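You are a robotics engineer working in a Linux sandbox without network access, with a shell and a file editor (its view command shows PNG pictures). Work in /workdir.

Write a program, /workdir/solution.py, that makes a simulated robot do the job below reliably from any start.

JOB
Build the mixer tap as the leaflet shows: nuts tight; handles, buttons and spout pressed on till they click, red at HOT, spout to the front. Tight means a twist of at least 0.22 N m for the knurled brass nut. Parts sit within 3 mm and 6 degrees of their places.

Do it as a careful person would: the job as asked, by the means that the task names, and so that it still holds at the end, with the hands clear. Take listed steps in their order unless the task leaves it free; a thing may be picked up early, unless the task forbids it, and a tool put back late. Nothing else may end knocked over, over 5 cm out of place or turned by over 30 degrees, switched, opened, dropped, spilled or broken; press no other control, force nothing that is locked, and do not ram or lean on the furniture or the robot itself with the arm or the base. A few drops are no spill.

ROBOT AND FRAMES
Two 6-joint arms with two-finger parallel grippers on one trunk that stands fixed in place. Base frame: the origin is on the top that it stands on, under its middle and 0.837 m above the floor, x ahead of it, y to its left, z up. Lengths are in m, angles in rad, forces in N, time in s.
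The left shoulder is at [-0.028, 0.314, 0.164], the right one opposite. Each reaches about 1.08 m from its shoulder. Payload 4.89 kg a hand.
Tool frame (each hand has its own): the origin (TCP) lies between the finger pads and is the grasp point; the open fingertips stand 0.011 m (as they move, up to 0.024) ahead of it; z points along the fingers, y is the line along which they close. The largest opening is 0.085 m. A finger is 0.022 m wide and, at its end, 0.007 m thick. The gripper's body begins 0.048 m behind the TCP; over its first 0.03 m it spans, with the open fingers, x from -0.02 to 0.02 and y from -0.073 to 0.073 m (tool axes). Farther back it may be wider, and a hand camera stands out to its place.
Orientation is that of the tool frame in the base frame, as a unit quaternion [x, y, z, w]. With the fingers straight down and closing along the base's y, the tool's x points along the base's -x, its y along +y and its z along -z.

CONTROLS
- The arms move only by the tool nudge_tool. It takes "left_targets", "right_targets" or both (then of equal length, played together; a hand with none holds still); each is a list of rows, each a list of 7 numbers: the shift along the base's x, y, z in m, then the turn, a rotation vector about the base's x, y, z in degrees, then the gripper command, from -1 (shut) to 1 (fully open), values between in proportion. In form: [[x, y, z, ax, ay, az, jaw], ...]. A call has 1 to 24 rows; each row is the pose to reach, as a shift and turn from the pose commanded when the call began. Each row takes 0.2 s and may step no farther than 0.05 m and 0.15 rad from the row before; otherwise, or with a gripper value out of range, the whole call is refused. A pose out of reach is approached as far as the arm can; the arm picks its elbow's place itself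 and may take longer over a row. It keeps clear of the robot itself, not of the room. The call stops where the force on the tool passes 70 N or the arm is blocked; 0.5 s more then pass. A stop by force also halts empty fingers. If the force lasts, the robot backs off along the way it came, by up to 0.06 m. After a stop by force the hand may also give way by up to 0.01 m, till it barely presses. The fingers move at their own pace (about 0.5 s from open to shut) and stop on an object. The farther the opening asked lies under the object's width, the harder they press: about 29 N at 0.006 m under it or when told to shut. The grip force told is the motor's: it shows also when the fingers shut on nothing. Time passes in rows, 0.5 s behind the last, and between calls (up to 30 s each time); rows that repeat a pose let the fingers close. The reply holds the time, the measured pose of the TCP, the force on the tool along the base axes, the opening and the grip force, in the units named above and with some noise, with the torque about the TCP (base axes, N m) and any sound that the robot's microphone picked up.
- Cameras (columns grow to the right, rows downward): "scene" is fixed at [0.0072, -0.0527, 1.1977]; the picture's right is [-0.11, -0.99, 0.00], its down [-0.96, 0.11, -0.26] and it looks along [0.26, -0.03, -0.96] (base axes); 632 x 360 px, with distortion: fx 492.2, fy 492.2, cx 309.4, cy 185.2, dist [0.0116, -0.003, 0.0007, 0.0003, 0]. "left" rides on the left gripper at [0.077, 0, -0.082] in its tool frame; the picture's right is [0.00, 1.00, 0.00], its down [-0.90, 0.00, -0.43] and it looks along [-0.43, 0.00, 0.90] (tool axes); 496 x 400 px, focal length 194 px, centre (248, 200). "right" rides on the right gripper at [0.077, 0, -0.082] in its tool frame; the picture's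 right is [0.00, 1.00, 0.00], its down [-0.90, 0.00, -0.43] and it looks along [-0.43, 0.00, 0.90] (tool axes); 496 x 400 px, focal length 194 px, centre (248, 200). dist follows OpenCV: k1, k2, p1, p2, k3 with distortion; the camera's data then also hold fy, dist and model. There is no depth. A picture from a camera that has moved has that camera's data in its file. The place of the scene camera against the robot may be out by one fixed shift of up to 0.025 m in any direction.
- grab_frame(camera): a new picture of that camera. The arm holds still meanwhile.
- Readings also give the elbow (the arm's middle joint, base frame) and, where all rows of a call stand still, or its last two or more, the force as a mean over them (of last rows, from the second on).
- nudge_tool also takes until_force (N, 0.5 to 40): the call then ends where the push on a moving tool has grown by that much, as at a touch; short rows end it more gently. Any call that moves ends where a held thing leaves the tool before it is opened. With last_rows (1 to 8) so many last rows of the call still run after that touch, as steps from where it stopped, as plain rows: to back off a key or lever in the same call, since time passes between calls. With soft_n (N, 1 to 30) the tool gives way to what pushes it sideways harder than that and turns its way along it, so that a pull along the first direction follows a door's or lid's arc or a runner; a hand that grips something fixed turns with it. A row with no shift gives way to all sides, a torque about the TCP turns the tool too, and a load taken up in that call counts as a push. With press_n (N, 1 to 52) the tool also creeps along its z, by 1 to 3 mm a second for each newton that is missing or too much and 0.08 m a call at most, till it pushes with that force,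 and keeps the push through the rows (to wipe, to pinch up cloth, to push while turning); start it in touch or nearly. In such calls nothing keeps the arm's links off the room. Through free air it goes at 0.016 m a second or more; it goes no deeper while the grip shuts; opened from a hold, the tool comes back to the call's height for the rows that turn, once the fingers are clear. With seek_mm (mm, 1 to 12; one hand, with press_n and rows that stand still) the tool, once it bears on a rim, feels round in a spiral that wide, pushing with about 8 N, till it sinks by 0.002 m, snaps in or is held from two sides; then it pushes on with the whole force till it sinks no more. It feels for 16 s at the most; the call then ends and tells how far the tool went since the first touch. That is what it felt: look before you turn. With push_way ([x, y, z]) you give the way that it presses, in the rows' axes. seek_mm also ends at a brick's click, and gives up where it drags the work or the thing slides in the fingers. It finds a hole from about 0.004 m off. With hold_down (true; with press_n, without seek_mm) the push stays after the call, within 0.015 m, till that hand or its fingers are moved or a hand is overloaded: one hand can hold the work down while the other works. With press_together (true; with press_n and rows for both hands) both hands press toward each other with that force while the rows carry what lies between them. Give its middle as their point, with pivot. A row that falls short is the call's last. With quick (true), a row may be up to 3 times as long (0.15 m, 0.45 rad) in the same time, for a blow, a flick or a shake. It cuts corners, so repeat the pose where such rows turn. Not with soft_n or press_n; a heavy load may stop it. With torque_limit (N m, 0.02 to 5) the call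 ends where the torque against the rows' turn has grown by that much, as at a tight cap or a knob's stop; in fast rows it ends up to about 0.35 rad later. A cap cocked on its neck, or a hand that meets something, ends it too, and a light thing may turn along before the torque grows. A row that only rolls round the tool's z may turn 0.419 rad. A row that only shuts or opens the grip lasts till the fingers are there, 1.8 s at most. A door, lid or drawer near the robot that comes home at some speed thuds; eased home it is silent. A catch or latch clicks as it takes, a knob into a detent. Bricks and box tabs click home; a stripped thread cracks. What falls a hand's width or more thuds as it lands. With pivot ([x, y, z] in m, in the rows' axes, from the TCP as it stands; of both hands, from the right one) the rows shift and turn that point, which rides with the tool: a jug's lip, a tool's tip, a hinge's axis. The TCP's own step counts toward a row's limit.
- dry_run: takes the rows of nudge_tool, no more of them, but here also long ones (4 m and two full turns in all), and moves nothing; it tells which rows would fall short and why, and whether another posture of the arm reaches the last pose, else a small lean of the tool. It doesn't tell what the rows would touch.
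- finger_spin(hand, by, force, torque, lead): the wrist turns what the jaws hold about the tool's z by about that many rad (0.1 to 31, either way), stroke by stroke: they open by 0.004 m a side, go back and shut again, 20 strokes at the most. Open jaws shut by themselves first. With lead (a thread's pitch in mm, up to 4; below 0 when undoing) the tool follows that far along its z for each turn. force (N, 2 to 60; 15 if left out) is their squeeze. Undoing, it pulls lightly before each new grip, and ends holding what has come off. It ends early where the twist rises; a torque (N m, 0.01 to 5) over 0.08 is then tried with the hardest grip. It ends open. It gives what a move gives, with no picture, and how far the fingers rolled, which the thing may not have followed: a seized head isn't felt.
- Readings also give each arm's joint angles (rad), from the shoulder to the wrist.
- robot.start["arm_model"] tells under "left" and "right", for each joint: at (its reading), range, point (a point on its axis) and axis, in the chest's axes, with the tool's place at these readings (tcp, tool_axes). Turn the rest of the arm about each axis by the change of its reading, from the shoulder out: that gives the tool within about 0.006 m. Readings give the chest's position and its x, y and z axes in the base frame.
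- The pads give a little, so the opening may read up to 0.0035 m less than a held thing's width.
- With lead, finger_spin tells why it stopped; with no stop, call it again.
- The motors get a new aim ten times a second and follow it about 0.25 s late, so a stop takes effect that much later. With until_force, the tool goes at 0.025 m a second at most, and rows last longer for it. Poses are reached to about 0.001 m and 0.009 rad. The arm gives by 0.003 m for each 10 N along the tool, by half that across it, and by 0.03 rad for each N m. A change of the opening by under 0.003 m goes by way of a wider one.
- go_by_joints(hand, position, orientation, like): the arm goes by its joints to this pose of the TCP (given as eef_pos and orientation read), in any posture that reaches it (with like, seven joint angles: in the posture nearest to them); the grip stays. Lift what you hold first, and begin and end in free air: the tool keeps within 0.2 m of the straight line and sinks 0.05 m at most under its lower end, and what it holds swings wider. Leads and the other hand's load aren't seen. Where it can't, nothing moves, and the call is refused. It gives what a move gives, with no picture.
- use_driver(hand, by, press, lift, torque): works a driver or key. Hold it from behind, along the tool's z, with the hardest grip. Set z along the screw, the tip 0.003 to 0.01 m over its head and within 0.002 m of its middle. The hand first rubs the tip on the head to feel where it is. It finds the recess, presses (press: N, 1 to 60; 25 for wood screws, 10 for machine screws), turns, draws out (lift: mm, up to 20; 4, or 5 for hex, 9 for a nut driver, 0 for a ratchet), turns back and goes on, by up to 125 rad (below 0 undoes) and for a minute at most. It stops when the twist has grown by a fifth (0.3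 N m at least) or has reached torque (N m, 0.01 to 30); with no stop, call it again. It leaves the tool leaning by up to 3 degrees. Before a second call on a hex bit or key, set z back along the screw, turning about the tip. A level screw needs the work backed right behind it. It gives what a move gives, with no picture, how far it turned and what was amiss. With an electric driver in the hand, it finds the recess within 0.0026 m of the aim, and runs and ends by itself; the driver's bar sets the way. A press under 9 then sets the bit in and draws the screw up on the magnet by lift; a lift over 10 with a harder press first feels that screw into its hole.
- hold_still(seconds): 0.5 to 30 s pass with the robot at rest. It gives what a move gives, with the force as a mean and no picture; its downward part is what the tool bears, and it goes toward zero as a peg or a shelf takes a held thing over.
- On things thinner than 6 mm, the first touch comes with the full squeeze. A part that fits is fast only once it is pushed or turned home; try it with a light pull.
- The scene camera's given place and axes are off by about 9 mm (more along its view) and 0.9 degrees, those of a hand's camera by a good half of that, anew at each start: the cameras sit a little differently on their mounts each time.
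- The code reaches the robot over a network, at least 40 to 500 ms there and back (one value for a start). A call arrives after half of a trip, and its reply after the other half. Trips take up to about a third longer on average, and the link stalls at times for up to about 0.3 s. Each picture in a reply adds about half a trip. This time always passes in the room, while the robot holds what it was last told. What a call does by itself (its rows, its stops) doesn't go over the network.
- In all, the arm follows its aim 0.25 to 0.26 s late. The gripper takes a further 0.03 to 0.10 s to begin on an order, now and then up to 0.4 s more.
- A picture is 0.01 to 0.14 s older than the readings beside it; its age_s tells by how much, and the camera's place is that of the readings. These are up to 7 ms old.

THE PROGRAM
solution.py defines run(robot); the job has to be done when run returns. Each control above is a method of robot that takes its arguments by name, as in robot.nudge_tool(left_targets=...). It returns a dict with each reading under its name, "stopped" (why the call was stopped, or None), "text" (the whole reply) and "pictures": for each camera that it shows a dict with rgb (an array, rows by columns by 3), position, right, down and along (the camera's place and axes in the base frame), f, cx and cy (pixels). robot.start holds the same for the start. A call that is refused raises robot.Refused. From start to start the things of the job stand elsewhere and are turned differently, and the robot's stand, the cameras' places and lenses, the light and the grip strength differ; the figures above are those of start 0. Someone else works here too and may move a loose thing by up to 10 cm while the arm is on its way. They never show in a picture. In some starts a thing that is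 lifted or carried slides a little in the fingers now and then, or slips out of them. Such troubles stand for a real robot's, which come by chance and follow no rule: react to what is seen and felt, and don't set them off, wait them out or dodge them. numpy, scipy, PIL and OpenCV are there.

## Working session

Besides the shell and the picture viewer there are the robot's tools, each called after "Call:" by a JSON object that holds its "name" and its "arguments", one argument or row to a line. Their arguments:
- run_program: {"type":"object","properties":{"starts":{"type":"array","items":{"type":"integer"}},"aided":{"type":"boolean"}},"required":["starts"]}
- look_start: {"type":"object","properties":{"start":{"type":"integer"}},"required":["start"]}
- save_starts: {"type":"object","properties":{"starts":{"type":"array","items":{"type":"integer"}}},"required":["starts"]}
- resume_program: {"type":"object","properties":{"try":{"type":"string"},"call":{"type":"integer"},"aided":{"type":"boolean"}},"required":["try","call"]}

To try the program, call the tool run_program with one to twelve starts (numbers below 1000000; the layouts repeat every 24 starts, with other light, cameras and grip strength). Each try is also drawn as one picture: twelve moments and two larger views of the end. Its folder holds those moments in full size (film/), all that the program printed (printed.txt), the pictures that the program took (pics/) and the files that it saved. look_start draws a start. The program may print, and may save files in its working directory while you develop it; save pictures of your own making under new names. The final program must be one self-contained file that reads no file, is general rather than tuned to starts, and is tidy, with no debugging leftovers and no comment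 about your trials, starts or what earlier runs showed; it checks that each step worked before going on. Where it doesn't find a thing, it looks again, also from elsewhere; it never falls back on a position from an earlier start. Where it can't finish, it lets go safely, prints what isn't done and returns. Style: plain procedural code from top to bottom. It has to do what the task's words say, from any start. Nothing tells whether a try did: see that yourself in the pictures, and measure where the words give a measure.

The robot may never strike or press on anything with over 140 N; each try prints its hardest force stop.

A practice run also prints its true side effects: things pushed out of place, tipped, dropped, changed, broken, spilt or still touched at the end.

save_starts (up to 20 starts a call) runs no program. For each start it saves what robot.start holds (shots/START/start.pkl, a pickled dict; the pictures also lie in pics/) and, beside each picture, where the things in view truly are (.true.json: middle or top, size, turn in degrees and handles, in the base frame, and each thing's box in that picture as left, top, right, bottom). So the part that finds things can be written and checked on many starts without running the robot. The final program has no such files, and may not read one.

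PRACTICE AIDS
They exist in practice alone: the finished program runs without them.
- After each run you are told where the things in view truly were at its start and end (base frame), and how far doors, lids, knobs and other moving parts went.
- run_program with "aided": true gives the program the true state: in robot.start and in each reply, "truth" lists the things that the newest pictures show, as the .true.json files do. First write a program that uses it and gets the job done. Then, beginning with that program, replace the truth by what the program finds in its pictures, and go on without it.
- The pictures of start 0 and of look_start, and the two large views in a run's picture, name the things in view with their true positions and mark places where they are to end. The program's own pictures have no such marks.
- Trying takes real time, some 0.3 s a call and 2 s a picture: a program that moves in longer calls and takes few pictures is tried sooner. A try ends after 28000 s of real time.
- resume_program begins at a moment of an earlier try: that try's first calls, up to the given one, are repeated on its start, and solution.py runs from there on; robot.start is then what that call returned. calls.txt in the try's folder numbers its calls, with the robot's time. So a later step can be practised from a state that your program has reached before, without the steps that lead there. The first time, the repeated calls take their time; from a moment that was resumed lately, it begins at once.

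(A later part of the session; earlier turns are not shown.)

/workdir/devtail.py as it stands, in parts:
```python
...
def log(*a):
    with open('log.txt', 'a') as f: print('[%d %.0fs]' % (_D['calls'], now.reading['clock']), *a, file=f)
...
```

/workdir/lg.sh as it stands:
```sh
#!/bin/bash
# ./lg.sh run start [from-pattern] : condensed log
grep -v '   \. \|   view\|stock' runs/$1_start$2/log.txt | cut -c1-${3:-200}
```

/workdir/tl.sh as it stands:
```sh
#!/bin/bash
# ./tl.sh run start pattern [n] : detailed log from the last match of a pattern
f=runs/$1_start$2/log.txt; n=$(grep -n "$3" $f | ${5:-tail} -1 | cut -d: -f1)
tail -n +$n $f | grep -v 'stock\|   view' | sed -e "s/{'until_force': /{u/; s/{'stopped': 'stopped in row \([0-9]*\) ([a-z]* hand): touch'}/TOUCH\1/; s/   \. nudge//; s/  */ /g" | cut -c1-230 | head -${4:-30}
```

```bash
cd /workdir && ./tl.sh 034 2 "===== spout 2" 24 head; cat src/e_move.py src/b_robot.py
```

```text
[1046 1931s] ===== spout 2
[1046 1931s] plan spout right lean 0 [0, 0] room 7.0 open 30 tilt 0 [ 435. -480. 10.] -> [ 418. -139.7 134. ]
[1047 1937s] right 16 [ 446.3 -446.4 184.3] F [0.1, 0.6, -0.3] w 0.0298 
[1048 1938s] right 3 [ 434.8 -480.7 158.1] F [-0.2, -0.3, 0.5] w 0.0298 
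[1050 1940s] colour 0.63 score 0.65 spout
[1050 1940s] closer [0.1 0.9 0. ] TRUTH-est [ 0.6 -1.9 0.5] tilt 0 yaw 3.0
[1051 1941s] right 1 [ 434.8 -479.2 158.3] F [-0.5, 0.2, 0.2] w 0.0298 
[1052 1945s] right 16 {u5} [ 435.6 -479.3 98.5] F [-0.5, -1.0, 0.4] w 0.0298 
[1053 1946s] right 3 {u5} [ 435. -478.6 89.6] F [-0.1, -0.4, -0.5] w 0.0298 
[1054 1947s] right 1 {u5} [ 435. -478.9 86.2] F [-0.1, 0.5, -0.2] w 0.0298 
[1055 1948s] right 2 [ 434.9 -478.8 86.2] F [-0.3, 0.6, 0.0] w 0.0298 
[1056 1950s] right 2 [ 435.3 -479.3 86.2] F [-0.6, -0.1, 0.1] w 0.0161 
[1057 1952s] right 5 [ 435.1 -478.8 106.1] F [0.2, 0.1, -0.5] w 0.0161 
[1057 1952s] load [ 0.3 0. 76.2] [ 0. 0. -1.]
[1058 1953s] right 3 [ 434.5 -478.8 162.9] F [-0.3, 0.7, 0.2] w 0.0 
[1058 1953s] TROUBLE it slipped out of the fingers
[1058 1953s] LOOK ROUND [ 434.5 -478.8 0. ]
[1059 1954s] right 2 [ 433.6 -438.9 150.5] F [-0.3, -0.5, 0.3] w 0.0505 
[1062 1960s] right 14 [ 395. -480.3 149.4] F [-0.7, 0.5, 0.4] w 0.0505 
[1065 1965s] right 14 [ 436.4 -519.2 149.3] F [-0.4, -0.4, -0.5] w 0.0505 
[1068 1971s] right 16 [ 451.4 -502.8 149.9] F [-0.2, -0.9, -0.1] w 0.0505 
[1069 1975s] right 16 [ 466.8 -485.9 150.2] F [-0.4, -0.3, 0.6] w 0.0505 
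[1070 1977s] right 8 [ 475.2 -477.5 149.5] F [0.2, 0.5, 0.1] w 0.0505 
[1072 1978s] colour 0.33 score 0.20 spout


# ---------------------------------------------------------------- moving

PARKED = {"left": joints_for("left", np.array([0.27, 0.33, 0.28]), pointing(-90 * DEG)),
          "right": np.array([-2.9, 0.1, 1.5, 1.6, np.pi / 2, 0])}


def call(name, **arguments):
    reply = getattr(now.robot, name)(**arguments)
    if "left_eef_pos" in reply:
        now.reading = reply
    return reply


def pose_of(hand):
    return np.array(now.reading[hand + "_eef_pos"]), Rotation.from_quat(now.reading[hand + "_orientation"]).as_matrix()


def joints_of(hand):
    return np.delete(now.reading[hand + "_joint angles"], 2)


def width_of(hand):
    return float(np.clip(now.reading[hand + "_grip_width"], 0, FULL_OPENING))


def held_part(hand):
    tcp, tool = pose_of(hand)
    return shifted(now.load, tcp, tool)


def rows_for(hand, path):
    start, axes = now.aim[hand]
    jaw = now.jaw[hand] / FULL_OPENING * 2 - 1
    return {hand + "_targets": [np.concatenate([tcp - start, turn_between(axes, tool) / DEG, [jaw]]).tolist() for tcp, tool in path]}


def force_on(hand):
    return np.array(now.reading[hand + "_wrist_force"])


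def toward(start, end, share):
    return start[0] + (end[0] - start[0]) * share, turn(turn_between(start[1], end[1]) * share) @ start[1]


def aim_after(hand, path, arrived, options):
    """The pose that the robot now aims at. It isn't told, so in free air the reckoning is drawn toward the readings."""
    if arrived and "press_n" not in options:
        return toward(path[-1], pose_of(hand), 0.35 * (length(force_on(hand)) < 2.5 and "torque_limit" not in options))
    if "press_n" in options:
        return level(path[-1][0]) + pose_of(hand)[0] * UP, path[-1][1]
    if "until_force" in options:
        way = path[-1][0] - now.aim[hand][0]
        return toward(now.aim[hand], path[-1], dot(pose_of(hand)[0] - now.aim[hand][0], way) / (dot(way, way) + 1e-12))
    return pose_of(hand)


def play(hand, path, **options):
    """Takes the tool through these poses. Tells whether it came to the last one."""
    while path:
        near = list(itertools.takewhile(lambda pose: length(turn_between(now.aim[hand][1], pose[1])) < 1.9, path[:24]))
        reply = call("nudge_tool", **rows_for(hand, near), **options)
        tcp, tool = pose_of(hand)
        arrived = not reply["stopped"] and length(tcp - near[-1][0]) < 0.006 and length(turn_between(tool, near[-1][1])) < 0.06
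        now.aim[hand] = aim_after(hand, near, arrived, options)
        now.clicked |= any(word in str(reply.get("heard")) for word in ("snap", "click"))
        if now.load and width_of(hand) < now.held_width * 0.5:
            raise Trouble("it slipped out of the fingers")
        if not arrived:
            return False
        path = path[len(near):]
    return True


def straight(hand, tcp, tool=None, step=0.04, **options):
    start = now.aim[hand]
    end = tcp, start[1] if tool is None else tool
    count = max(1, int(np.ceil(max(length(tcp - start[0]) / step, length(turn_between(start[1], end[1])) / 0.12))))
    return play(hand, [toward(start, end, k / count) for k in range(1, count + 1)], **options)


def stay(hand, rows=1, **options):
    return play(hand, [now.aim[hand]] * rows, **options)


def set_jaw(hand, width):
    now.jaw[hand] = min(width, FULL_OPENING)
    stay(hand, 2)


def between(hand, stops, step, turn_step):
    """Postures from stop to stop, evenly by the joints, with the tool going no more than a step each time."""
    postures = [stops[0]]
    for start, end in zip(stops, stops[1:]):
        tcp, tool = tool_pose(hand, np.linspace(start, end, 9))
        turns = Rotation.from_matrix(tool[1:] @ tool[:-1].transpose(0, 2, 1)).magnitude()
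        count = int(np.ceil(8 * max(length(np.diff(tcp, axis=0)).max() / step, turns.max() / turn_step) - 0.02))
        postures += list(np.linspace(start, end, count + 1)[1:])
    return np.array(postures)


def lowest_clear(hand, tcp, tool):
    """The lowest place, at or over this one, from which the hand can travel; else the one with the most room."""
    places = tcp + np.arange(0, 0.24, 0.008)[:, None] * UP
    postures = joints_for(hand, places, np.broadcast_to(tool, (len(places), 3, 3)))
    postures = postures[np.cumsum(np.isnan(postures[:, 0])) == 0]
    return places[np.minimum(travel_gap(hand, postures), TRAVEL_GAP).argmax()] if len(postures) else tcp


def route(hand, start, goal):
    """Postures to pass on a clear way from the start to the goal, as low as may be."""
    def raised(joints, height):
        tcp, tool = tool_pose(hand, joints)
        higher = joints_for(hand, tcp + max(0, height - tcp[2]) * UP, tool)
        return joints if np.isnan(higher[0]) else higher

    needed = min(TRAVEL_GAP, *travel_gap(hand, np.array([start, goal]))) - 0.003
    lowest, chance = min(tool_pose(hand, joints)[0][2] for joints in (start, goal)), np.random.default_rng(0)
    for attempt in range(120):
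        height, aside = lowest + 0.025 * attempt, 0
        if attempt > 9:
            height, aside = chance.uniform(lowest, 0.34), chance.normal(0, [0.2, 0.15, 0.2, 0.2, 0.1, 0.6])
        ends = [raised(joints, height) for joints in (start, goal)]
        middle = raised(np.clip((ends[0] + ends[1]) / 2 + aside, JOINT_LOW + 0.01, JOINT_HIGH - 0.01), height)
        stops = [start, ends[0], middle, ends[1], goal]
        if all(travel_gap(hand, between(hand, stops, step, step * 9)).min() >= needed for step in (0.05, 0.013)):
            return stops
    raise Trouble(f"there is no clear way for the {hand} arm")


def lift_clear(hand):
    tcp, tool = now.aim[hand]
    top = lowest_clear(hand, tcp, tool)
    if top[2] > tcp[2]:
        straight(hand, top, step=0.025)


def travel(hand, goal):
    lift_clear(hand)
    start = joints_for(hand, *now.aim[hand])
    stops = route(hand, joints_of(hand) if np.isnan(start[0]) else start, goal)
    if not play(hand, list(zip(*tool_pose(hand, between(hand, stops, 0.044, 0.12)[1:])))):
        raise Trouble(f"the {hand} arm was held up on its way")


def go(hand, tcp, tool):
    """Takes the hand to this pose, or as near over it as it can travel."""
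    if now.busy != hand:
        park(other(hand))
        now.busy = hand
    top = lowest_clear(hand, tcp, tool)
    goal = joints_for(hand, top, tool)
    if np.isnan(goal[0]):
        raise Trouble(f"the {hand} arm does not reach that far")
    travel(hand, goal)


def home_in(hand, tcp, tool):
    """Aims at a pose close by again and again, till the hand rests in it as nearly as the arm's play allows."""
    for _ in range(4):
        play(hand, [(tcp, tool)] * 2)
        if length(pose_of(hand)[0] - tcp) < 0.0005:
            return


def come_down(hand, tcp, tool):
    """Lowers the hand to this pose, feeling for things in the way."""
    for above in (0.012, 0.004, 0):
        if not straight(hand, tcp + above * UP, tool, step=0.004, until_force=5):
            raise Trouble("something is in the way of the hand")
    home_in(hand, tcp, tool)


def park(hand):
    goal = PARKED[hand].copy()
    if hand == "right":
        goal[5] = np.clip(joints_of(hand)[5], -2.5, 2.5)
    if abs(joints_of(hand) - goal).max() > 0.1:
        travel(hand, goal)

# ---------------------------------------------------------------- the robot's build

SIDE = {"left": -1, "right": 1}
UPPER_ARM, FOREARM, WRIST_OUT, WRIST_ACROSS, HAND_LENGTH = 0.425, 0.392, 0.1, 0.134, 0.242
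JOINT_LOW, JOINT_HIGH = np.array([[-2.94, -1.6, 0.35, -1.1, 0.35, -3.0], [2.94, 1.9, 2.8, 4.7, 2.8, 3.0]])
FULL_OPENING = 0.085
PAD_HALF_WIDTH = 0.011


def other(hand):
    return HANDS[hand == "left"]


def arm_base(hand):
    return np.array([0.06, -0.42 * SIDE[hand], 0.164])


def arm_chain(hand, joints):
    """The places of an arm's joints, from its foot to the TCP, and the tool's axes."""
    side, (swing, shoulder, elbow, wrist, bend, roll) = SIDE[hand], np.moveaxis(joints, -1, 0)[..., None]
    ahead = heading(side * swing[..., 0])
    across = side * np.cross(UP, ahead)
    slope = shoulder + elbow - wrist
    out, below = np.cos(slope) * ahead - np.sin(slope) * UP, -np.sin(slope) * ahead - np.cos(slope) * UP
    z = np.sin(bend) * below + np.cos(bend) * across
    x = -np.cos(roll) * out - side * np.sin(roll) * np.cross(z, out)
    links = [arm_base(hand) + 0 * ahead, 0.138 * across, UPPER_ARM * (np.sin(shoulder) * ahead + np.cos(shoulder) * UP),
             -0.131 * across, FOREARM * (np.sin(shoulder + elbow) * ahead + np.cos(shoulder + elbow) * UP),
             0.127 * across, WRIST_OUT * out, HAND_LENGTH * z]
    return np.cumsum(np.stack(links, -2), -2), np.stack([x, np.cross(z, x), z], -1)


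def tool_pose(hand, joints):
    chain, tool = arm_chain(hand, joints)
    return chain[..., -1, :], tool


def joints_for(hand, tcp, tool):
    """Joint angles, elbow up, for these tool poses; not a number where the arm can't take the pose."""
    side, z = SIDE[hand], tool[..., 2]
    wrist = tcp - HAND_LENGTH * z - arm_base(hand)
    with np.errstate(invalid="ignore"):
        swing = wrap(bearing(wrist) - side * np.arcsin(WRIST_ACROSS / length(level(wrist))))
        ahead = heading(swing)
        across = side * np.cross(UP, ahead)
        below = unit(z - dot(z, across)[..., None] * across)
        out = side * np.cross(below, across)
        reach = wrist - WRIST_OUT * out
        far, high = dot(reach, ahead), reach[..., 2]
        elbow = np.arccos((far ** 2 + high ** 2 - UPPER_ARM ** 2 - FOREARM ** 2) / (2 * UPPER_ARM * FOREARM))
    shoulder = np.arctan2(far, high) - np.arctan2(FOREARM * np.sin(elbow), UPPER_ARM + FOREARM * np.cos(elbow))
    slope = np.arctan2(-out[..., 2], dot(out, ahead))
    roll = np.arctan2(-side * dot(tool[..., 0], np.cross(z, out)), -dot(tool[..., 0], out))
    joints = np.stack([side * swing, shoulder, elbow, wrap(shoulder + elbow - slope - 1.8) + 1.8,
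                       np.arctan2(dot(z, below), dot(z, across)), roll + 0 * swing], -1)
    return np.where(((joints > JOINT_LOW) & (joints < JOINT_HIGH)).all(-1, keepdims=True), joints, np.nan)


def tip_reach(width):
    """How far the fingertips stand ahead of the TCP at this opening."""
    return 0.024 - 0.0565 + np.sqrt(0.0565 ** 2 - (width / 2 - 0.0065) ** 2)


def hand_boxes(width):
    """Low and high corners, in the tool frame, of boxes round the hand's +y half: six of the gripper, three behind."""
    half, tip = width / 2 / MM, tip_reach(width) / MM
    boxes = np.array([(-11, 11, half, half + 7, tip - 38, tip), (-10, 10, half + 7, half + 13, tip - 42, tip - 6),
                      (-14, 14, half, half + 22, tip - 52, tip - 39), (-18, 18, half * 0.8, half + 33, tip - 66, tip - 46),
                      (-19, 19, half * 0.4, min(half + 45, 73), -95, tip - 66), (-20, 20, 0, 30, -100, -49),
                      (-58, -32, 0, 18, -122, -79), (60, 102, 0, 17, -117, -80), (36, 70, 0, 8, -122, -99)]) * MM
    return boxes[:, 0::2], boxes[:, 1::2]


def hand_corners(width):
    low, high = hand_boxes(width)
    corners = np.concatenate([low + (high - low) * pick for pick in itertools.product((0, 0.5, 1), (0, 1), (0, 1))])
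    return np.concatenate([corners, corners * [1, -1, 1]])


# Balls along the arm: the link of the chain, how far along it, the radius.
ARM_BALLS = np.array([(link, along, radius) for link, first, last, count, radius in
                      [(0, 0, 1.15, 4, 0.064), (1, 0.12, 1, 9, 0.058), (2, -0.15, 1, 3, 0.06), (3, 0.12, 1, 9, 0.046),
                       (4, -0.1, 1.1, 4, 0.046), (5, -0.2, 1.1, 4, 0.046), (6, -0.05, 0.52, 6, 0.042)]
                      for along in np.linspace(first, last, count)])
INNER_ARM, WRIST = ARM_BALLS[:, 0] < 2, ARM_BALLS[:, 0] > 3


def arm_balls(chain):
    link = ARM_BALLS[:, 0].astype(int)
    return chain[..., link, :] + ARM_BALLS[:, 1:2] * (chain[..., link + 1, :] - chain[..., link, :])


def with_radius(points, radius):
    return np.concatenate([points, np.broadcast_to(radius, points.shape[:-1])[..., None]], -1)


def trunk_balls():
    """The arms' feet and the camera's pole between them, as rows of x, y, z and radius."""
    feet = [(*arm_base(hand)[:2], z, r) for hand in HANDS for z, r in ((0, 0.088), (0.035, 0.086), (0.07, 0.08), (0.115, 0.078))]
    pole = [(0.02, 0, z, 0.072) for z in (0.01, 0.05, 0.09)] + [(-0.025, 0, z, 0.02) for z in np.arange(0.15, 0.7, 0.025)]
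    return np.array(feet + pole)


def gap_to_boxes(points, low, high):
    """Distances from points (..., 3) to boxes; below zero inside."""
    beyond = np.maximum(low - points[..., None, :], points[..., None, :] - high)
    return length(np.maximum(beyond, 0)) + np.minimum(beyond.max(-1), 0)


def hand_gap(tcp, tool, width, balls):
    """For each tool pose, the least distance from the hand's boxes to the balls (x, y, z, radius)."""
    local = np.einsum("nmi,nij->nmj", balls[..., :3] - tcp[:, None], tool)
    local[..., 1] = abs(local[..., 1])
    pose, ball = np.nonzero(length(local - [0.02, 0, -0.055]) - balls[..., 3] < 0.135)
    low, high = hand_boxes(width)
    gaps = np.full(len(tcp), 0.03)
    radii = np.broadcast_to(balls[..., 3], local.shape[:2])[pose, ball]
    np.minimum.at(gaps, pose, gap_to_boxes(local[pose, ball], low, high).min(-1, initial=1) - radii)
    return gaps


def ball_gap(centres, radii, balls):
    """For each set of centres (n, m, 3), the least distance from its balls to the other balls."""
    if not len(balls):
        return np.ones(len(centres))
    gaps = (cdist(centres.reshape(-1, 3), balls[:, :3]) - balls[:, 3]).min(1)
    return (gaps.reshape(centres.shape[:2]) - radii).min(1)


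def robot_gap(hand, joints, width, other_joints):
    """For each posture, the room to spare between the arm and itself, the trunk and the other arm."""
    chain, tool = arm_chain(hand, joints)
    balls, radii = arm_balls(chain), ARM_BALLS[:, 2]
    other_chain, other_tool = arm_chain(other(hand), other_joints)
    other_hand = other_chain[-1] + hand_corners(FULL_OPENING)[::2] @ other_tool.T
    fixed = np.vstack([trunk_balls(), with_radius(arm_balls(other_chain), radii + 0.016), with_radius(other_hand, 0.03)])
    folded = length(balls[:, WRIST, None] - balls[:, None, INNER_ARM]) - radii[WRIST, None] - radii[INNER_ARM] - 0.02
    outer = ARM_BALLS[:, 0] > 1
    return np.min([ball_gap(balls[:, outer], radii[outer], fixed), folded.min((1, 2)), hand_gap(chain[:, -1], tool, width, fixed),
                   hand_gap(chain[:, -1], tool, width, with_radius(balls, radii + 0.016)[:, ~WRIST])], 0)
```

```bash
cd /workdir && ./lg.sh 034 0 | grep -v "colour\|refit_load\|load \[" | cut -c1-170 | tail -32; ./tl.sh 034 0 "===== tighten 1" 400 head | grep "torque_limit\|TROUBLE\|turning" | cut -c1-135 | head -90
```

```text
[141 204s] PLACED cartridge TRUTH-est [-0.3 -0.5 -0.3] tilt 0 yaw -52.0
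[141 204s] ===== riser 2
[141 204s] plan riser right lean 0 [0, 0] room 7.3 open 29 tilt 0 [ 442.7 -380.2   10. ] -> [262.9 -42.4  48. ]
[144 209s] closer [-1.1  0.   0. ] TRUTH-est [ 0.3  0.2 -0. ] tilt 0 yaw -90.0
[158 228s] refit_tap 0.75 [0.2 0.  0. ] 0.01
[158 228s] guide 0.77 socket top-socket [-0.4  0.4  0. ] 
[174 248s] seated foot [-0.4 -0.2 48.2] clicked False
[178 252s] refit_tap 0.72 [0.2 0.  0. ] 0.07
[178 252s] PLACED riser TRUTH-est [-0.1  0.4  0. ] tilt 0 yaw -30.0
[178 252s] ===== nut 1
[178 252s] plan nut right lean 0 [0, 0] room 9.8 open 49 tilt 0 [436.9 -73.    0. ] -> [193.1 -71.3  53. ]
[181 258s] closer [ 0.  -0.4  0. ] TRUTH-est [-0.1  0.4 -0.5] tilt 0 yaw 94.0
[189 270s] LOOK ROUND [437.1 -73.4   7.5]
[204 294s] refit_tap 0.68 [-0.4 -0.1  0. ] -0.22
[204 294s] TROUBLE the fingers did not get the nut
[204 294s] ===== nut 1
[204 294s] plan nut right lean 0 [0, 0] room 9.7 open 49 tilt 0 [511.  -26.9   0. ] -> [192.6 -71.1  53. ]
[207 302s] closer [-0.  -0.1  0. ] TRUTH-est [-0.1  0.  -0.5] tilt 0 yaw 96.0
[221 321s] refit_tap 0.73 [ 0.5 -0.1  0. ] 0.18
[221 321s] guide 0.74 cartridge top-socket [ 0.1 -0.3  0. ] TRUTH-est [ 0.6 -0.3 -0.3] tilt 0 yaw -51.0
[232 342s] seated foot [ 0.2 -0.1 52.8] clicked False
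[236 346s] refit_tap 0.74 [-0.1 -0.2  0. ] -0.15
[236 346s] PLACED nut TRUTH-est [-0.4  0.4 -0.5] tilt 0 yaw 109.0
[236 346s] ===== tighten 1
[236 346s] turning right lean -0 120
[239 350s] refit_tap 0.72 [ 0.5  0.1 -0. ] 0.10
[966 1287s] TROUBLE the fingers did not get the nut
[966 1287s] ===== tighten 1
[966 1287s] turning right lean -0 120
[969 1290s] refit_tap 0.25 [0. 0. 0.] 0.00
[976 1300s] TROUBLE the fingers did not get the nut
[976 1300s] END
[236 346s] turning right lean -0 120
[247 363s] right 13 {'torque_limit': 0.15} [193.8 -71.9 78.6] F [0.0, -3.8, 0.1] w 0.0361 T 0.04 
[248 364s] right 2 {'torque_limit': 0.15} [193.7 -72. 78.5] F [-1.1, -3.3, 0.2] w 0.0361 T 0.06 
[253 374s] right 13 {'torque_limit': 0.15} [193.8 -71.8 77.9] F [-0.8, 0.9, -0.2] w 0.0359 T 0.03 
[254 375s] right 2 {'torque_limit': 0.15} [193.7 -71.9 77.9] F [0.0, 0.2, -0.3] w 0.0359 T 0.00 
[259 385s] right 13 {'torque_limit': 0.15} [192.6 -71.3 77.1] F [-3.2, 1.2, -0.3] w 0.0363 T 0.06 
[260 386s] right 2 {'torque_limit': 0.15} [192.7 -71.2 77. ] F [-3.8, 0.7, 0.2] w 0.0363 T 0.00 
[265 397s] right 13 {'torque_limit': 0.15} [193.4 -71.7 77.2] F [-4.2, -1.0, 3.7] w 0.0357 T 0.04 
[266 398s] right 2 {'torque_limit': 0.15} [193.4 -71.7 77.1] F [-3.2, -1.0, 2.6] w 0.0357 T 0.06 
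[271 408s] right 13 {'torque_limit': 0.15} [193.4 -71.8 76.6] F [2.8, -5.2, 1.1] w 0.0355 T 0.06 
[272 410s] right 2 {'torque_limit': 0.15} [193.4 -72. 76.5] F [-0.5, -3.7, -0.2] w 0.0355 T 0.01 
[277 420s] right 13 {'torque_limit': 0.15} [193. -71.8 75.8] F [-2.2, -2.5, 1.7] w 0.0357 T 0.04 
[278 420s] right 2 {'torque_limit': 0.15} [193. -71.8 75.7] F [-0.5, -1.8, 2.3] w 0.0357 T 0.01 
[283 431s] right 13 {'torque_limit': 0.15} [193.7 -71.8 75.1] F [0.3, -2.7, -0.8] w 0.0355 T -0.02 
[284 432s] right 2 {'torque_limit': 0.15} [193.6 -72. 75.1] F [-1.0, -3.4, -1.9] w 0.0355 T 0.01 
[289 443s] right 13 {'torque_limit': 0.15} [193.6 -71.8 74.9] F [2.9, -0.5, 0.3] w 0.0356 T 0.04 
[290 444s] right 2 {'torque_limit': 0.15} [193.5 -71.9 74.8] F [-0.6, -3.3, 1.4] w 0.0356 T 0.08 
[295 454s] right 13 {'torque_limit': 0.15} [192.9 -71.6 74.9] F [-1.5, -1.0, 1.1] w 0.0358 T 0.04 
[296 455s] right 2 {'torque_limit': 0.15} [192.9 -71.6 74.8] F [-0.5, 0.4, 0.4] w 0.0358 T -0.07 {'stopped': 'stopped in row 2 (right h
[301 463s] right 13 {'torque_limit': 0.15} [193. -71.2 74.3] F [-0.2, 0.7, -0.2] w 0.0351 T 0.05 {'stopped': 'stopped in row 2 (right h
[305 468s] right 17 {'torque_limit': 0.33} [192.9 -71. 73.9] F [-0.7, -0.3, 2.3] w 0.0347 T -0.25 {'stopped': 'stopped in row 3 (right 
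[309 472s] right 17 {'torque_limit': 0.33} [192.7 -71.5 74.2] F [0.0, -0.4, 0.0] w 0.035 T 0.09 {'stopped': 'stopped in row 3 (right ha
[313 476s] right 17 {'torque_limit': 0.33} [192.6 -71.8 74.2] F [0.0, 0.0, 1.8] w 0.0351 T 0.08 {'stopped': 'stopped in row 3 (right ha
[317 480s] right 17 {'torque_limit': 0.33} [192.6 -71.9 74.8] F [-0.3, 1.0, 0.3] w 0.035 T -0.04 {'stopped': 'stopped in row 3 (right h
[321 485s] right 17 {'torque_limit': 0.33} [192.7 -71.9 74.6] F [-0.3, 0.1, 1.5] w 0.035 T -0.01 {'stopped': 'stopped in row 3 (right h
[325 489s] right 17 {'torque_limit': 0.33} [192.8 -71.3 74.6] F [-1.1, 0.0, 1.0] w 0.0345 T -0.26 {'stopped': 'stopped in row 3 (right 
[329 493s] right 17 {'torque_limit': 0.33} [192.7 -71.8 74.6] F [-1.3, -0.5, -0.5] w 0.0348 T 0.14 {'stopped': 'stopped in row 3 (right
[333 497s] right 17 {'torque_limit': 0.33} [192.8 -71.2 74.6] F [-0.9, 0.7, 1.4] w 0.0348 T -0.07 {'stopped': 'stopped in row 3 (right 
[337 502s] right 17 {'torque_limit': 0.33} [192.5 -71.8 74.5] F [-0.2, 1.0, 0.4] w 0.0351 T 0.07 {'stopped': 'stopped in row 3 (right h
[341 507s] right 17 {'torque_limit': 0.33} [192.6 -71.8 74.2] F [-0.2, 1.9, 0.4] w 0.0349 T 0.12 {'stopped': 'stopped in row 3 (right h
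[345 511s] right 17 {'torque_limit': 0.33} [192.6 -71.2 74.2] F [-0.4, 0.2, 1.2] w 0.0346 T -0.12 {'stopped': 'stopped in row 3 (right 
[349 516s] right 17 {'torque_limit': 0.33} [192.8 -71.4 74.2] F [0.4, 1.6, -0.9] w 0.0348 T 0.20 {'stopped': 'stopped in row 3 (right h
[353 520s] right 17 {'torque_limit': 0.33} [192.4 -71.7 74. ] F [-0.5, -0.3, 0.8] w 0.0346 T -0.15 {'stopped': 'stopped in row 3 (right
[357 525s] right 17 {'torque_limit': 0.33} [192.5 -71.7 75. ] F [-0.1, -0.9, 0.7] w 0.0347 T 0.03 {'stopped': 'stopped in row 3 (right 
[361 529s] right 17 {'torque_limit': 0.33} [192.6 -71. 74.2] F [-1.3, -1.1, 2.4] w 0.0347 T -0.18 {'stopped': 'stopped in row 3 (right 
[365 533s] right 17 {'torque_limit': 0.33} [192.2 -71.5 75. ] F [-0.7, 0.3, 0.4] w 0.0345 T -0.05 {'stopped': 'stopped in row 3 (right 
[369 538s] right 17 {'torque_limit': 0.33} [192.3 -72.4 74.7] F [-0.7, 1.7, -0.2] w 0.0347 T -0.02 {'stopped': 'stopped in row 3 (right
[373 542s] right 17 {'torque_limit': 0.33} [192.6 -71.5 74.9] F [-0.4, -0.4, 0.4] w 0.0347 T -0.09 {'stopped': 'stopped in row 3 (right
[377 546s] right 17 {'torque_limit': 0.33} [192.6 -71.7 74.6] F [-0.8, 0.7, 0.0] w 0.0346 T -0.01 {'stopped': 'stopped in row 3 (right 
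[381 550s] right 17 {'torque_limit': 0.33} [192.6 -71.2 74.3] F [-1.3, -0.4, 1.2] w 0.035 T -0.01 {'stopped': 'stopped in row 3 (right 
[385 555s] right 17 {'torque_limit': 0.33} [192.4 -72.1 75.2] F [-0.3, -0.8, 0.1] w 0.0347 T -0.20 {'stopped': 'stopped in row 3 (right
[389 560s] right 17 {'torque_limit': 0.33} [192.5 -71.8 74.2] F [-0.1, 0.2, 1.8] w 0.0347 T -0.21 {'stopped': 'stopped in row 3 (right 
[393 564s] right 17 {'torque_limit': 0.33} [192.5 -71.4 75.1] F [-1.1, -0.2, 1.0] w 0.0349 T -0.15 {'stopped': 'stopped in row 3 (right
[397 569s] right 17 {'torque_limit': 0.33} [192.3 -72.2 74.4] F [-0.6, 1.3, -0.4] w 0.0347 T -0.02 {'stopped': 'stopped in row 3 (right
[401 573s] right 17 {'torque_limit': 0.33} [192.6 -71.4 74. ] F [-0.3, -1.5, 0.7] w 0.0351 T -0.10 {'stopped': 'stopped in row 3 (right
[405 577s] right 17 {'torque_limit': 0.33} [192.5 -71.4 74.1] F [-0.7, 1.8, 0.9] w 0.0351 T -0.09 {'stopped': 'stopped in row 3 (right 
[409 582s] right 17 {'torque_limit': 0.33} [192.4 -71.1 74.2] F [0.1, 2.7, 0.2] w 0.0347 T -0.04 {'stopped': 'stopped in row 3 (right h
[413 586s] right 17 {'torque_limit': 0.33} [192.4 -71.4 75.2] F [-1.5, -0.8, 0.9] w 0.0348 T -0.23 {'stopped': 'stopped in row 3 (right
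[417 591s] right 17 {'torque_limit': 0.33} [192.7 -71.1 75.2] F [0.6, 0.3, 0.0] w 0.0349 T 0.21 {'stopped': 'stopped in row 3 (right ha
[421 595s] right 17 {'torque_limit': 0.33} [192.4 -71.5 74.9] F [-0.9, -0.5, 0.1] w 0.0349 T 0.08 {'stopped': 'stopped in row 3 (right 
[425 600s] right 17 {'torque_limit': 0.33} [192.3 -71.3 74.9] F [-0.6, 1.2, -0.2] w 0.0346 T 0.09 {'stopped': 'stopped in row 3 (right 
[429 604s] right 17 {'torque_limit': 0.33} [192.5 -71.5 74.8] F [-0.8, 1.0, -0.2] w 0.035 T 0.03 {'stopped': 'stopped in row 3 (right h
[433 608s] right 17 {'torque_limit': 0.33} [192.2 -72.2 74.5] F [-0.5, 0.6, 2.0] w 0.0348 T -0.20 {'stopped': 'stopped in row 3 (right 
[437 613s] right 17 {'torque_limit': 0.33} [192.1 -72. 74.3] F [-0.3, 2.9, -0.3] w 0.0349 T 0.13 {'stopped': 'stopped in row 3 (right h
[441 617s] right 17 {'torque_limit': 0.33} [192.3 -71.4 73.9] F [-1.1, 1.2, -0.5] w 0.0346 T 0.16 {'stopped': 'stopped in row 3 (right 
[445 622s] right 17 {'torque_limit': 0.33} [192.1 -72.3 74.4] F [-1.1, -0.1, 1.7] w 0.0346 T -0.10 {'stopped': 'stopped in row 3 (right
[449 626s] right 17 {'torque_limit': 0.33} [192.2 -71.2 73.9] F [-0.3, 0.5, 1.2] w 0.0348 T 0.22 {'stopped': 'stopped in row 3 (right h
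[453 631s] right 17 {'torque_limit': 0.33} [191.9 -72.5 74.5] F [-1.9, 0.7, 0.5] w 0.0348 T -0.01 {'stopped': 'stopped in row 3 (right 
[457 636s] right 17 {'torque_limit': 0.33} [191.9 -72.5 74.5] F [-0.5, 0.5, 0.5] w 0.0349 T -0.03 {'stopped': 'stopped in row 3 (right 
[461 640s] right 17 {'torque_limit': 0.33} [192.1 -71.5 74.4] F [-1.2, 1.1, 0.5] w 0.0348 T -0.06 {'stopped': 'stopped in row 3 (right 
[465 644s] right 17 {'torque_limit': 0.33} [192.1 -72. 74.4] F [0.6, -1.3, 1.0] w 0.0345 T -0.15 {'stopped': 'stopped in row 3 (right h
[469 649s] right 17 {'torque_limit': 0.33} [192. -71.7 74.2] F [-0.3, 0.5, 0.6] w 0.0348 T 0.11 {'stopped': 'stopped in row 3 (right ha
[473 653s] right 17 {'torque_limit': 0.33} [192. -72.2 74.3] F [-0.9, 0.1, 0.5] w 0.0351 T -0.16 {'stopped': 'stopped in row 3 (right h
[477 658s] right 17 {'torque_limit': 0.33} [192.3 -71.7 73.9] F [-0.3, 2.3, -0.5] w 0.0347 T 0.09 {'stopped': 'stopped in row 3 (right 
[481 663s] right 17 {'torque_limit': 0.33} [192.5 -71.5 74.8] F [0.2, 0.6, 0.2] w 0.0345 T -0.07 {'stopped': 'stopped in row 3 (right h
[485 667s] right 17 {'torque_limit': 0.33} [192. -71.5 74. ] F [-0.2, 1.8, 0.1] w 0.0351 T 0.09 {'stopped': 'stopped in row 3 (right ha
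[489 672s] right 17 {'torque_limit': 0.33} [192.1 -71.6 74.7] F [1.0, 1.1, 0.6] w 0.035 T -0.03 {'stopped': 'stopped in row 3 (right ha
[493 676s] right 17 {'torque_limit': 0.33} [192.1 -71.7 73.5] F [-0.6, -0.2, 0.9] w 0.0346 T -0.04 {'stopped': 'stopped in row 3 (right
[497 681s] right 17 {'torque_limit': 0.33} [192. -72.4 75.1] F [-1.3, 2.8, 0.7] w 0.0349 T -0.03 {'stopped': 'stopped in row 3 (right h
[501 686s] right 17 {'torque_limit': 0.33} [192.1 -71.4 74.3] F [-0.4, 0.4, -0.1] w 0.0347 T 0.05 {'stopped': 'stopped in row 3 (right 
[505 690s] right 17 {'torque_limit': 0.33} [192.2 -71.1 75.2] F [-0.7, 2.0, 0.5] w 0.035 T -0.08 {'stopped': 'stopped in row 3 (right h
[509 694s] right 17 {'torque_limit': 0.33} [192. -72.1 74.4] F [0.4, 0.3, 0.3] w 0.0348 T -0.07 {'stopped': 'stopped in row 3 (right ha
[513 699s] right 17 {'torque_limit': 0.33} [191.8 -72.3 74.1] F [-1.1, 0.2, 0.8] w 0.0347 T 0.02 {'stopped': 'stopped in row 3 (right h
[517 704s] right 17 {'torque_limit': 0.33} [192. -72.1 74.5] F [-0.9, 0.3, 1.4] w 0.0348 T -0.11 {'stopped': 'stopped in row 3 (right h
[521 709s] right 17 {'torque_limit': 0.33} [192.4 -70.7 74.3] F [-0.5, -1.2, 2.3] w 0.0348 T -0.05 {'stopped': 'stopped in row 3 (right
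[525 713s] right 17 {'torque_limit': 0.33} [191.9 -72. 74.3] F [0.0, 2.2, 0.0] w 0.0347 T 0.10 {'stopped': 'stopped in row 3 (right han
[529 718s] right 17 {'torque_limit': 0.33} [192.2 -71.1 74. ] F [-1.2, -0.9, 0.0] w 0.035 T 0.02 {'stopped': 'stopped in row 3 (right h
[533 722s] right 17 {'torque_limit': 0.33} [192.1 -70.8 74. ] F [0.3, 0.2, -0.5] w 0.0345 T -0.08 {'stopped': 'stopped in row 3 (right 
[537 727s] right 17 {'torque_limit': 0.33} [192.2 -71. 74. ] F [-0.1, 0.6, -1.1] w 0.0346 T -0.20 {'stopped': 'stopped in row 3 (right 
[541 732s] right 17 {'torque_limit': 0.33} [192.3 -71.2 73.8] F [-0.6, -1.8, 0.9] w 0.0348 T -0.03 {'stopped': 'stopped in row 3 (right
[545 736s] right 17 {'torque_limit': 0.33} [192. -71.2 74.1] F [-0.1, -0.3, 0.4] w 0.0347 T -0.03 {'stopped': 'stopped in row 3 (right 
[549 741s] right 17 {'torque_limit': 0.33} [192.1 -71.2 74.1] F [0.0, 0.2, 0.5] w 0.0346 T -0.09 {'stopped': 'stopped in row 3 (right h
[553 745s] right 17 {'torque_limit': 0.33} [192.1 -71.1 73.9] F [-0.3, -1.4, 1.6] w 0.0349 T -0.20 {'stopped': 'stopped in row 3 (right
[557 750s] right 17 {'torque_limit': 0.33} [192.2 -71.2 74.4] F [0.2, -0.9, 1.3] w 0.035 T -0.10 {'stopped': 'stopped in row 3 (right h
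[561 754s] right 17 {'torque_limit': 0.33} [192.1 -71.6 74.6] F [-0.4, -0.6, -0.3] w 0.035 T -0.09 {'stopped': 'stopped in row 3 (right
[565 759s] right 17 {'torque_limit': 0.33} [191.9 -71.4 74.5] F [-1.1, -0.2, 1.4] w 0.0348 T -0.24 {'stopped': 'stopped in row 3 (right
[569 764s] right 17 {'torque_limit': 0.33} [192.2 -71.7 74.2] F [-1.0, 0.1, 0.0] w 0.0347 T 0.01 {'stopped': 'stopped in row 3 (right h
[573 768s] right 17 {'torque_limit': 0.33} [192. -71.8 74.4] F [0.1, 0.0, -0.2] w 0.0347 T -0.10 {'stopped': 'stopped in row 3 (right h
[577 772s] right 17 {'torque_limit': 0.33} [191.9 -71.6 74. ] F [-0.5, -0.8, 0.6] w 0.0347 T -0.10 {'stopped': 'stopped in row 3 (right
[581 776s] right 17 {'torque_limit': 0.33} [192.1 -71.7 74.2] F [0.6, -0.2, 0.8] w 0.0352 T -0.21 {'stopped': 'stopped in row 3 (right 
```

```bash
cd /workdir && cat > tt.sh <<'E'
#!/bin/bash
# ./tt.sh run start : one line per tighten
awk '/===== tighten/{printf "\n%s %s %s: ", $1,$2,$5} /turning/{printf "%s %s %s | ", $4,$6,$7} /torque_limit/{lim=($6+0); t=""; for(i=1;i<=NF;i++){if($i=="T")t=$(i+1); if($i=="row")r=$(i+1); if($i=="w")w=$(i+1)}; n++; if($0~/stopped/) printf "[%s r%s T%s w%.1f] ", ($0~/0.15}/?"a":"B"), r, t, w*1000; else printf "%s%s ", ($0~/0.15}/?"":"B"), t} /TROUBLE/{printf "\n%s\n", $0}' runs/$1_start$2/log.txt | cut -c1-${3:-900}
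E
chmod +x tt.sh; for s in 2 3 4; do ./tt.sh 034 $s; echo; done
```

```text
[200 330s] 1: right -0 120 | 0.03 0.03 0.02 0.04 -0.01 -0.01 0.09 0.03 0.00 0.01 0.05 -0.01 0.01 0.04 0.02 0.03 0.07 0.06 [a r3 T-0.18 w34.7] [B r6 T-0.19 w34.8] [B r8 T-0.04 w35.3] [B r8 T0.01 w35.1] [B r8 T0.01 w34.8] B0.34 
[313 546s] 3: right -0 120 | 0.02 0.06 0.01 -0.01 0.04 0.01 0.03 0.01 0.06 0.00 -0.01 0.04 0.01 0.05 0.01 -0.03 0.06 0.07 [a r3 T-0.23 w34.5] [B r5 T-0.19 w34.6] [B r6 T0.01 w35.4] [B r6 T0.00 w35.4] [B r6 T-0.04 w34.6] [B r6 T0.13 w34.8] [B r6 T-0.07 w34.8] [B r7 T-0.04 w35.3] [B r7 T0.07 w35.1] [B r6 T-0.03 w34.6] [B r7 T0.02 w34.9] [B r6 T0.00 w34.5] [B r6 T0.02 w34.8] [B r6 T0.02 w34.8] [B r6 T0.04 w34.7] [B r7 T0.03 w34.8] [B r6 T-0.05 w34.7] [B r7 T0.01 w35.4] [B r7 T-0.03 w34.9] [B r7 T0.04 w35.0] [B r7 T-0.02 w35.1] B0.29 
[497 894s] 2: right 27 120 | 0.05 0.03 0.08 0.07 0.09 0.04 0.00 -0.03 0.02 -0.03 0.02 0.02 0.10 -0.04 0.02 0.00 0.00 0.00 [a r4 T-0.16 w34.7] B0.06 B-0.03 B0.03 B-0.02 B-0.02 B0.01 B-0.03 B-0.04 B0.03 B0.03 B-0.01 B-0.02 [B r11 T0.04 w35.2] B0.03 B-0.01 B0.04 B0.02 B0.07 [B r2 T0.01 w35.8] [B r2 T-0.01 w35.8] B0.10 B0.05 B0.03 B0.06 
[897 1659s] TROUBLE the fingers did not get the blue button

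[1058 1953s] TROUBLE it slipped out of the fingers

[1072 1978s] TROUBLE no spout can be got hold of


[207 306s] 1: right -0 120 | 0.04 0.04 0.05 0.01 0.04 -0.01 0.01 0.01 0.03 -0.03 0.03 0.06 0.00 0.00 0.02 0.00 -0.02 0.14 [B r4 T-0.29 w34.8] [B r6 T-0.37 w34.8] [B r6 T-0.18 w34.9] [B r7 T-0.31 w34.8] [B r7 T-0.01 w34.8] [B r8 T0.00 w34.7] [B r7 T-0.06 w34.7] [B r7 T-0.16 w34.8] [B r7 T-0.08 w34.7] [B r8 T-0.08 w34.5] [B r7 T0.03 w34.7] [B r8 T-0.08 w34.9] [B r8 T0.00 w35.1] [B r8 T-0.09 w34.9] [B r8 T0.03 w34.9] [B r8 T-0.07 w35.2] [B r8 T0.00 w34.6] [B r8 T-0.04 w34.7] [B r8 T0.03 w34.8] [B r8 T-0.01 w34.6] [B r8 T-0.03 w34.9] [B r8 T-0.05 w34.9] [B r8 T-0.12 w35.0] [B r8 T0.06 w34.8] [B r8 T-0.01 w34.9] [B r8 T-0.08 w34.8] [B r8 T0.15 w34.5] [B r8 T-0.04 w34.7] [B r8 T0.02 w35.1] [B r8 T0.09 w34.7] [B r8 T-0.10 w35.0] [B r8 T-0.01 w34.5] [B r8 T-0.10 w34.9] [B r9 T-0.03 w34.6] [B r9 T0.12 w34.7] [B r9 T-0.10 w34.7] [B r8 T-0.05 w34.8] [B r9 T0.12 w35.2] [B r9 T-0.10 w34.8] [B r9 T-0.
[568 892s] 3: right -0 120 | 0.03 0.03 0.04 0.01 0.01 0.05 0.05 0.00 0.09 0.03 0.03 0.03 0.08 0.03 0.01 0.09 -0.03 0.06 [a r3 T-0.11 w35.8] [B r11 T-0.24 w34.6] [B r2 T-0.25 w34.7] [B r2 T-0.38 w34.8] [B r3 T-0.11 w34.9] [B r3 T-0.01 w34.8] [B r3 T-0.01 w34.7] [B r3 T-0.20 w34.9] [B r3 T-0.04 w34.6] [B r3 T-0.03 w34.9] [B r3 T-0.10 w34.7] [B r3 T-0.06 w34.9] [B r3 T-0.05 w34.9] [B r3 T-0.04 w34.8] [B r3 T-0.09 w34.7] [B r3 T-0.04 w34.9] [B r3 T-0.04 w34.7] [B r3 T-0.17 w34.4] [B r3 T-0.06 w35.0] [B r3 T-0.02 w35.0] [B r3 T-0.01 w34.8] [B r3 T-0.01 w34.4] [B r3 T-0.20 w34.8] [B r3 T0.00 w35.0] [B r3 T-0.08 w34.9] [B r3 T-0.06 w34.7] [B r3 T-0.01 w34.8] [B r3 T0.11 w34.9] [B r3 T-0.04 w34.9] [B r3 T-0.07 w34.6] [B r3 T0.00 w34.7] [B r3 T-0.09 w34.9] [B r3 T-0.03 w34.7] [B r3 T-0.10 w34.6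] [B r3 T-0.04 w34.9] [B r3 T-0.14 w34.8] [B r3 T-0.04 w34.8] [B r3 T-0.05 w34.6] [B r3 T-0.11 w34.9] [B
[1428 2000s] 2: right 27 120 | 0.06 -0.01 0.08 0.06 0.00 0.02 0.00 0.03 -0.02 -0.02 -0.03 0.03 0.01 0.00 -0.01 -0.03 -0.06 0.08 [a r4 T0.00 w34.9] B0.42 
[1552 2218s] TROUBLE it slipped out of the fingers

[1621 2345s] TROUBLE no cover can be got hold of


[198 278s] 1: right -0 120 | 0.01 0.00 0.02 0.05 0.03 0.03 0.02 0.02 0.04 -0.06 0.02 -0.01 0.02 -0.02 -0.01 -0.01 0.03 0.08 [a r3 T-0.11 w36.0] [B r3 T-0.18 w35.7] [B r2 T-0.18 w34.9] [B r2 T-0.37 w34.6] [B r2 T-0.54 w34.7] [B r3 T-0.23 w34.8] [B r3 T-0.32 w34.6] [B r3 T-0.24 w34.5] [B r3 T-0.27 w34.9] [B r3 T-0.23 w34.8] [B r3 T-0.03 w34.9] [B r3 T-0.27 w34.9] [B r3 T-0.24 w34.6] [B r3 T-0.11 w34.8] [B r3 T-0.28 w34.9] [B r3 T-0.14 w34.9] [B r3 T-0.13 w34.6] [B r3 T-0.26 w34.8] [B r3 T-0.17 w35.0] [B r3 T-0.22 w34.8] [B r3 T-0.27 w34.9] [B r3 T-0.19 w35.0] [B r3 T-0.18 w35.0] [B r3 T-0.13 w34.9] [B r3 T-0.16 w34.6] [B r3 T-0.25 w34.7] [B r3 T-0.21 w34.7] [B r3 T-0.30 w34.8] [B r3 T-0.26 w34.7] [B r3 T-0.32 w34.9] [B r3 T-0.18 w34.9] [B r3 T-0.18 w34.7] [B r3 T-0.24 w34.7] [B r3 T-0.32 w34.5] [B r3 T-0.28 w34.7] [B r3 T-0.35 w34.7] [B r3 T-0.11 w34.9] [B r3 T-0.19 w34.9] [B r3 T-0.19 w34
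[1138 1360s] TROUBLE the fingers did not get the nut

[1138 1360s] 1: right -0 120 | [a r5 T-0.15 w36.1] [B r3 T-0.25 w36.2] [B r2 T-0.06 w35.6] [B r2 T-0.09 w35.0] [B r2 T-0.03 w35.2] [B r2 T-0.08 w35.1] [B r2 T-0.05 w35.5] [B r2 T-0.02 w35.4] [B r2 T-0.06 w34.9] [B r2 T-0.03 w35.0] [B r2 T-0.02 w35.1] [B r2 T-0.01 w35.3] [B r2 T-0.03 w35.0] [B r2 T0.14 w35.2] [B r2 T-0.02 w35.5] [B r2 T-0.06 w35.2] [B r2 T-0.03 w35.0] [B r2 T0.00 w35.2] [B r2 T-0.03 w35.1] [B r2 T-0.01 w35.2] [B r2 T-0.04 w35.1] [B r2 T-0.02 w35.2] [B r2 T-0.03 w35.4] [B r2 T-0.06 w35.3] [B r2 T-0.07 w35.2] [B r2 T-0.05 w35.0] [B r2 T0.00 w35.1] [B r2 T-0.07 w35.5] [B r2 T-0.02 w35.2] [B r2 T-0.04 w34.7] [B r2 T-0.01 w35.3] [B r2 T-0.02 w35.1] [B r2 T0.00 w35.3] [B r2 T-0.04 w35.5] [B r2 T0.10 w34.7] [B r2 T-0.01 w34.5] [B r2 T0.01 w34.6] [B r2 T-0.05 w34.7] [B r2 T0.07 w35.2] [B r2 T0.00 w34.8] [B r2 T-0.04 w34.8] [B r2 T0.09 w34.7] [B r2 T0.01 w34.7] [B r2 T-0.03 w34.8]
[2007 2317s] TROUBLE the fingers did not get the nut
```

```bash
cd /workdir && ./lg.sh 034 3 | grep -v "colour\|refit_load\|load \[\|refit_tap" | cut -c1-150 | tail -n +28
```

```text
[132 197s] guide 0.73 socket top-socket [0.  0.6 0. ] 
[142 210s] seated foot [ 0.2  0.6 48.2] clicked False
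[146 214s] PLACED cartridge TRUTH-est [ 1.   0.1 -0.3] tilt 0 yaw -58.0
[146 214s] ===== riser 2
[146 214s] plan riser right lean 0 [0, 0] room 7.2 open 29 tilt 0 [ 442.7 -430.3   10. ] -> [ 343.8 -124.5   48. ]
[149 219s] closer [ 0.3 -0.2  0. ] TRUTH-est [-0.   0.5 -0. ] tilt 0 yaw -90.0
[163 237s] guide 0.69 socket top-socket [0.2 0.1 0. ] 
[170 249s] seated foot [ 1.2  0.4 48.1] clicked False
[174 253s] PLACED riser TRUTH-est [-0.3 -0.1  0. ] tilt 0 yaw -45.0
[174 253s] ===== nut 1
[174 253s] plan nut right lean 0 [0, 0] room 8.9 open 49 tilt 0 [ 502.8 -382.6    0. ] -> [ 347.5 -199.8   53. ]
[178 263s] closer [0.6 0.3 0. ] TRUTH-est [-0.5 -0.6 -0.5] tilt 0 yaw -17.0
[192 281s] guide 0.77 cartridge top-socket [-0.3 -0.   0. ] TRUTH-est [-0.4  0.1 -0.3] tilt 0 yaw 122.0
[203 302s] seated foot [-0.1 -0.4 52.8] clicked False
[207 306s] PLACED nut TRUTH-est [ 0.4  0.2 -0.5] tilt 0 yaw 29.0
[207 306s] ===== tighten 1
[207 306s] turning right lean -0 120
[538 842s] ===== nut 3
[538 842s] plan nut right lean 0 [0, 0] room 9.7 open 49 tilt 0 [ 290.3 -626.2    0. ] -> [340.3 -48.3  53. ]
[541 847s] closer [-0.5  0.5  0. ] TRUTH-est [ 0.1 -0.4 -0.5] tilt 0 yaw 141.0
[555 870s] guide 0.71 cartridge top-socket [-0.  0.  0.] TRUTH-est [ 0.4  0.1 -0.3] tilt 0 yaw -60.0
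[564 888s] seated foot [ 0.3  0.3 53.4] clicked False
[568 892s] PLACED nut TRUTH-est [-0.7  0.1 -0.5] tilt 0 yaw -89.0
[568 892s] ===== tighten 3
[568 892s] turning right lean -0 120
[1365 1866s] ===== nut 2
[1365 1866s] plan nut right lean 0 [0, 0.003] room 5.2 open 49 tilt 35 [ 405.  -305.     6.9] -> [ 338. -372.   10.]
[1368 1871s] closer [1.  0.5 0. ] TRUTH-est [-0.7  0.3  2.9] tilt 32 yaw 158.0
[1385 1900s] LOOK ROUND [ 338.1 -372.    17.5]
[1400 1924s] plan nut right lean 25 [0.0035, 0] room 5.0 open 49 tilt 0 [ 336.2 -372.5   10. ] -> [ 334.9 -112.8   53. ]
[1403 1951s] closer [ 0.6 -0.2  0. ] TRUTH-est [-0.9 -0.3 -0.5] tilt 0 yaw 63.0
[1414 1968s] guide 0.66 riser top-socket [-0.1  0.5  0. ] TRUTH-est [-0.6 -0.6  0. ] tilt 0 yaw -45.0
[1424 1996s] seated foot [ 0.2  0.4 53. ] clicked False
[1428 2000s] PLACED nut TRUTH-est [ 0.5 -0.5 -0.5] tilt 0 yaw 138.0
[1428 2000s] ===== tighten 2
[1428 2000s] turning right lean 27 120
[1501 2139s] ===== cover 1
[1501 2139s] plan cover right lean 0 [0, 0] room 10.0 open 58 tilt 0 [ 459.  -198.8    0. ] -> [ 338.5 -184.9   46. ]
[1504 2144s] closer [-0.  -0.1  0. ] TRUTH-est [-0.1 -0.1  0. ] tilt 0 yaw -105.0
[1515 2159s] guide 0.63 cartridge top-socket [-1.2  1.   0. ] TRUTH-est [ 1.4 -0.5 -0.3] tilt 0 yaw 122.0
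[1533 2191s] seated foot [-0.8  0.7 45.8] clicked False
[1537 2195s] PLACED cover TRUTH-est [-0.4  0.2  0. ] tilt 0 yaw -105.0
[1537 2195s] ===== cover 3
[1537 2195s] plan cover right lean 7 [0, 0] room 10.0 open 58 tilt 0 [ 202.3 -247.3    0. ] -> [330.3 -33.8  46. ]
[1540 2201s] closer [-0.2 -0.4  0. ] TRUTH-est [-0.1  0.8  0. ] tilt 0 yaw 163.0
[1552 2218s] TROUBLE it slipped out of the fingers
[1552 2218s] LOOK ROUND [ 277.2 -166.9    0. ]
[1564 2235s] ===== cover 3
[1564 2235s] SURVEY
[1621 2345s] mount {'left': array([ 0.0384, -4.2688, -7.8903,  0.3385, -0.4107,  0.36  ]), 'right': array([ 1.5952, -6.042 , 10.513 ,  0.0688, -0.056 
[1621 2345s] TROUBLE no cover can be got hold of
[1621 2345s] END
```

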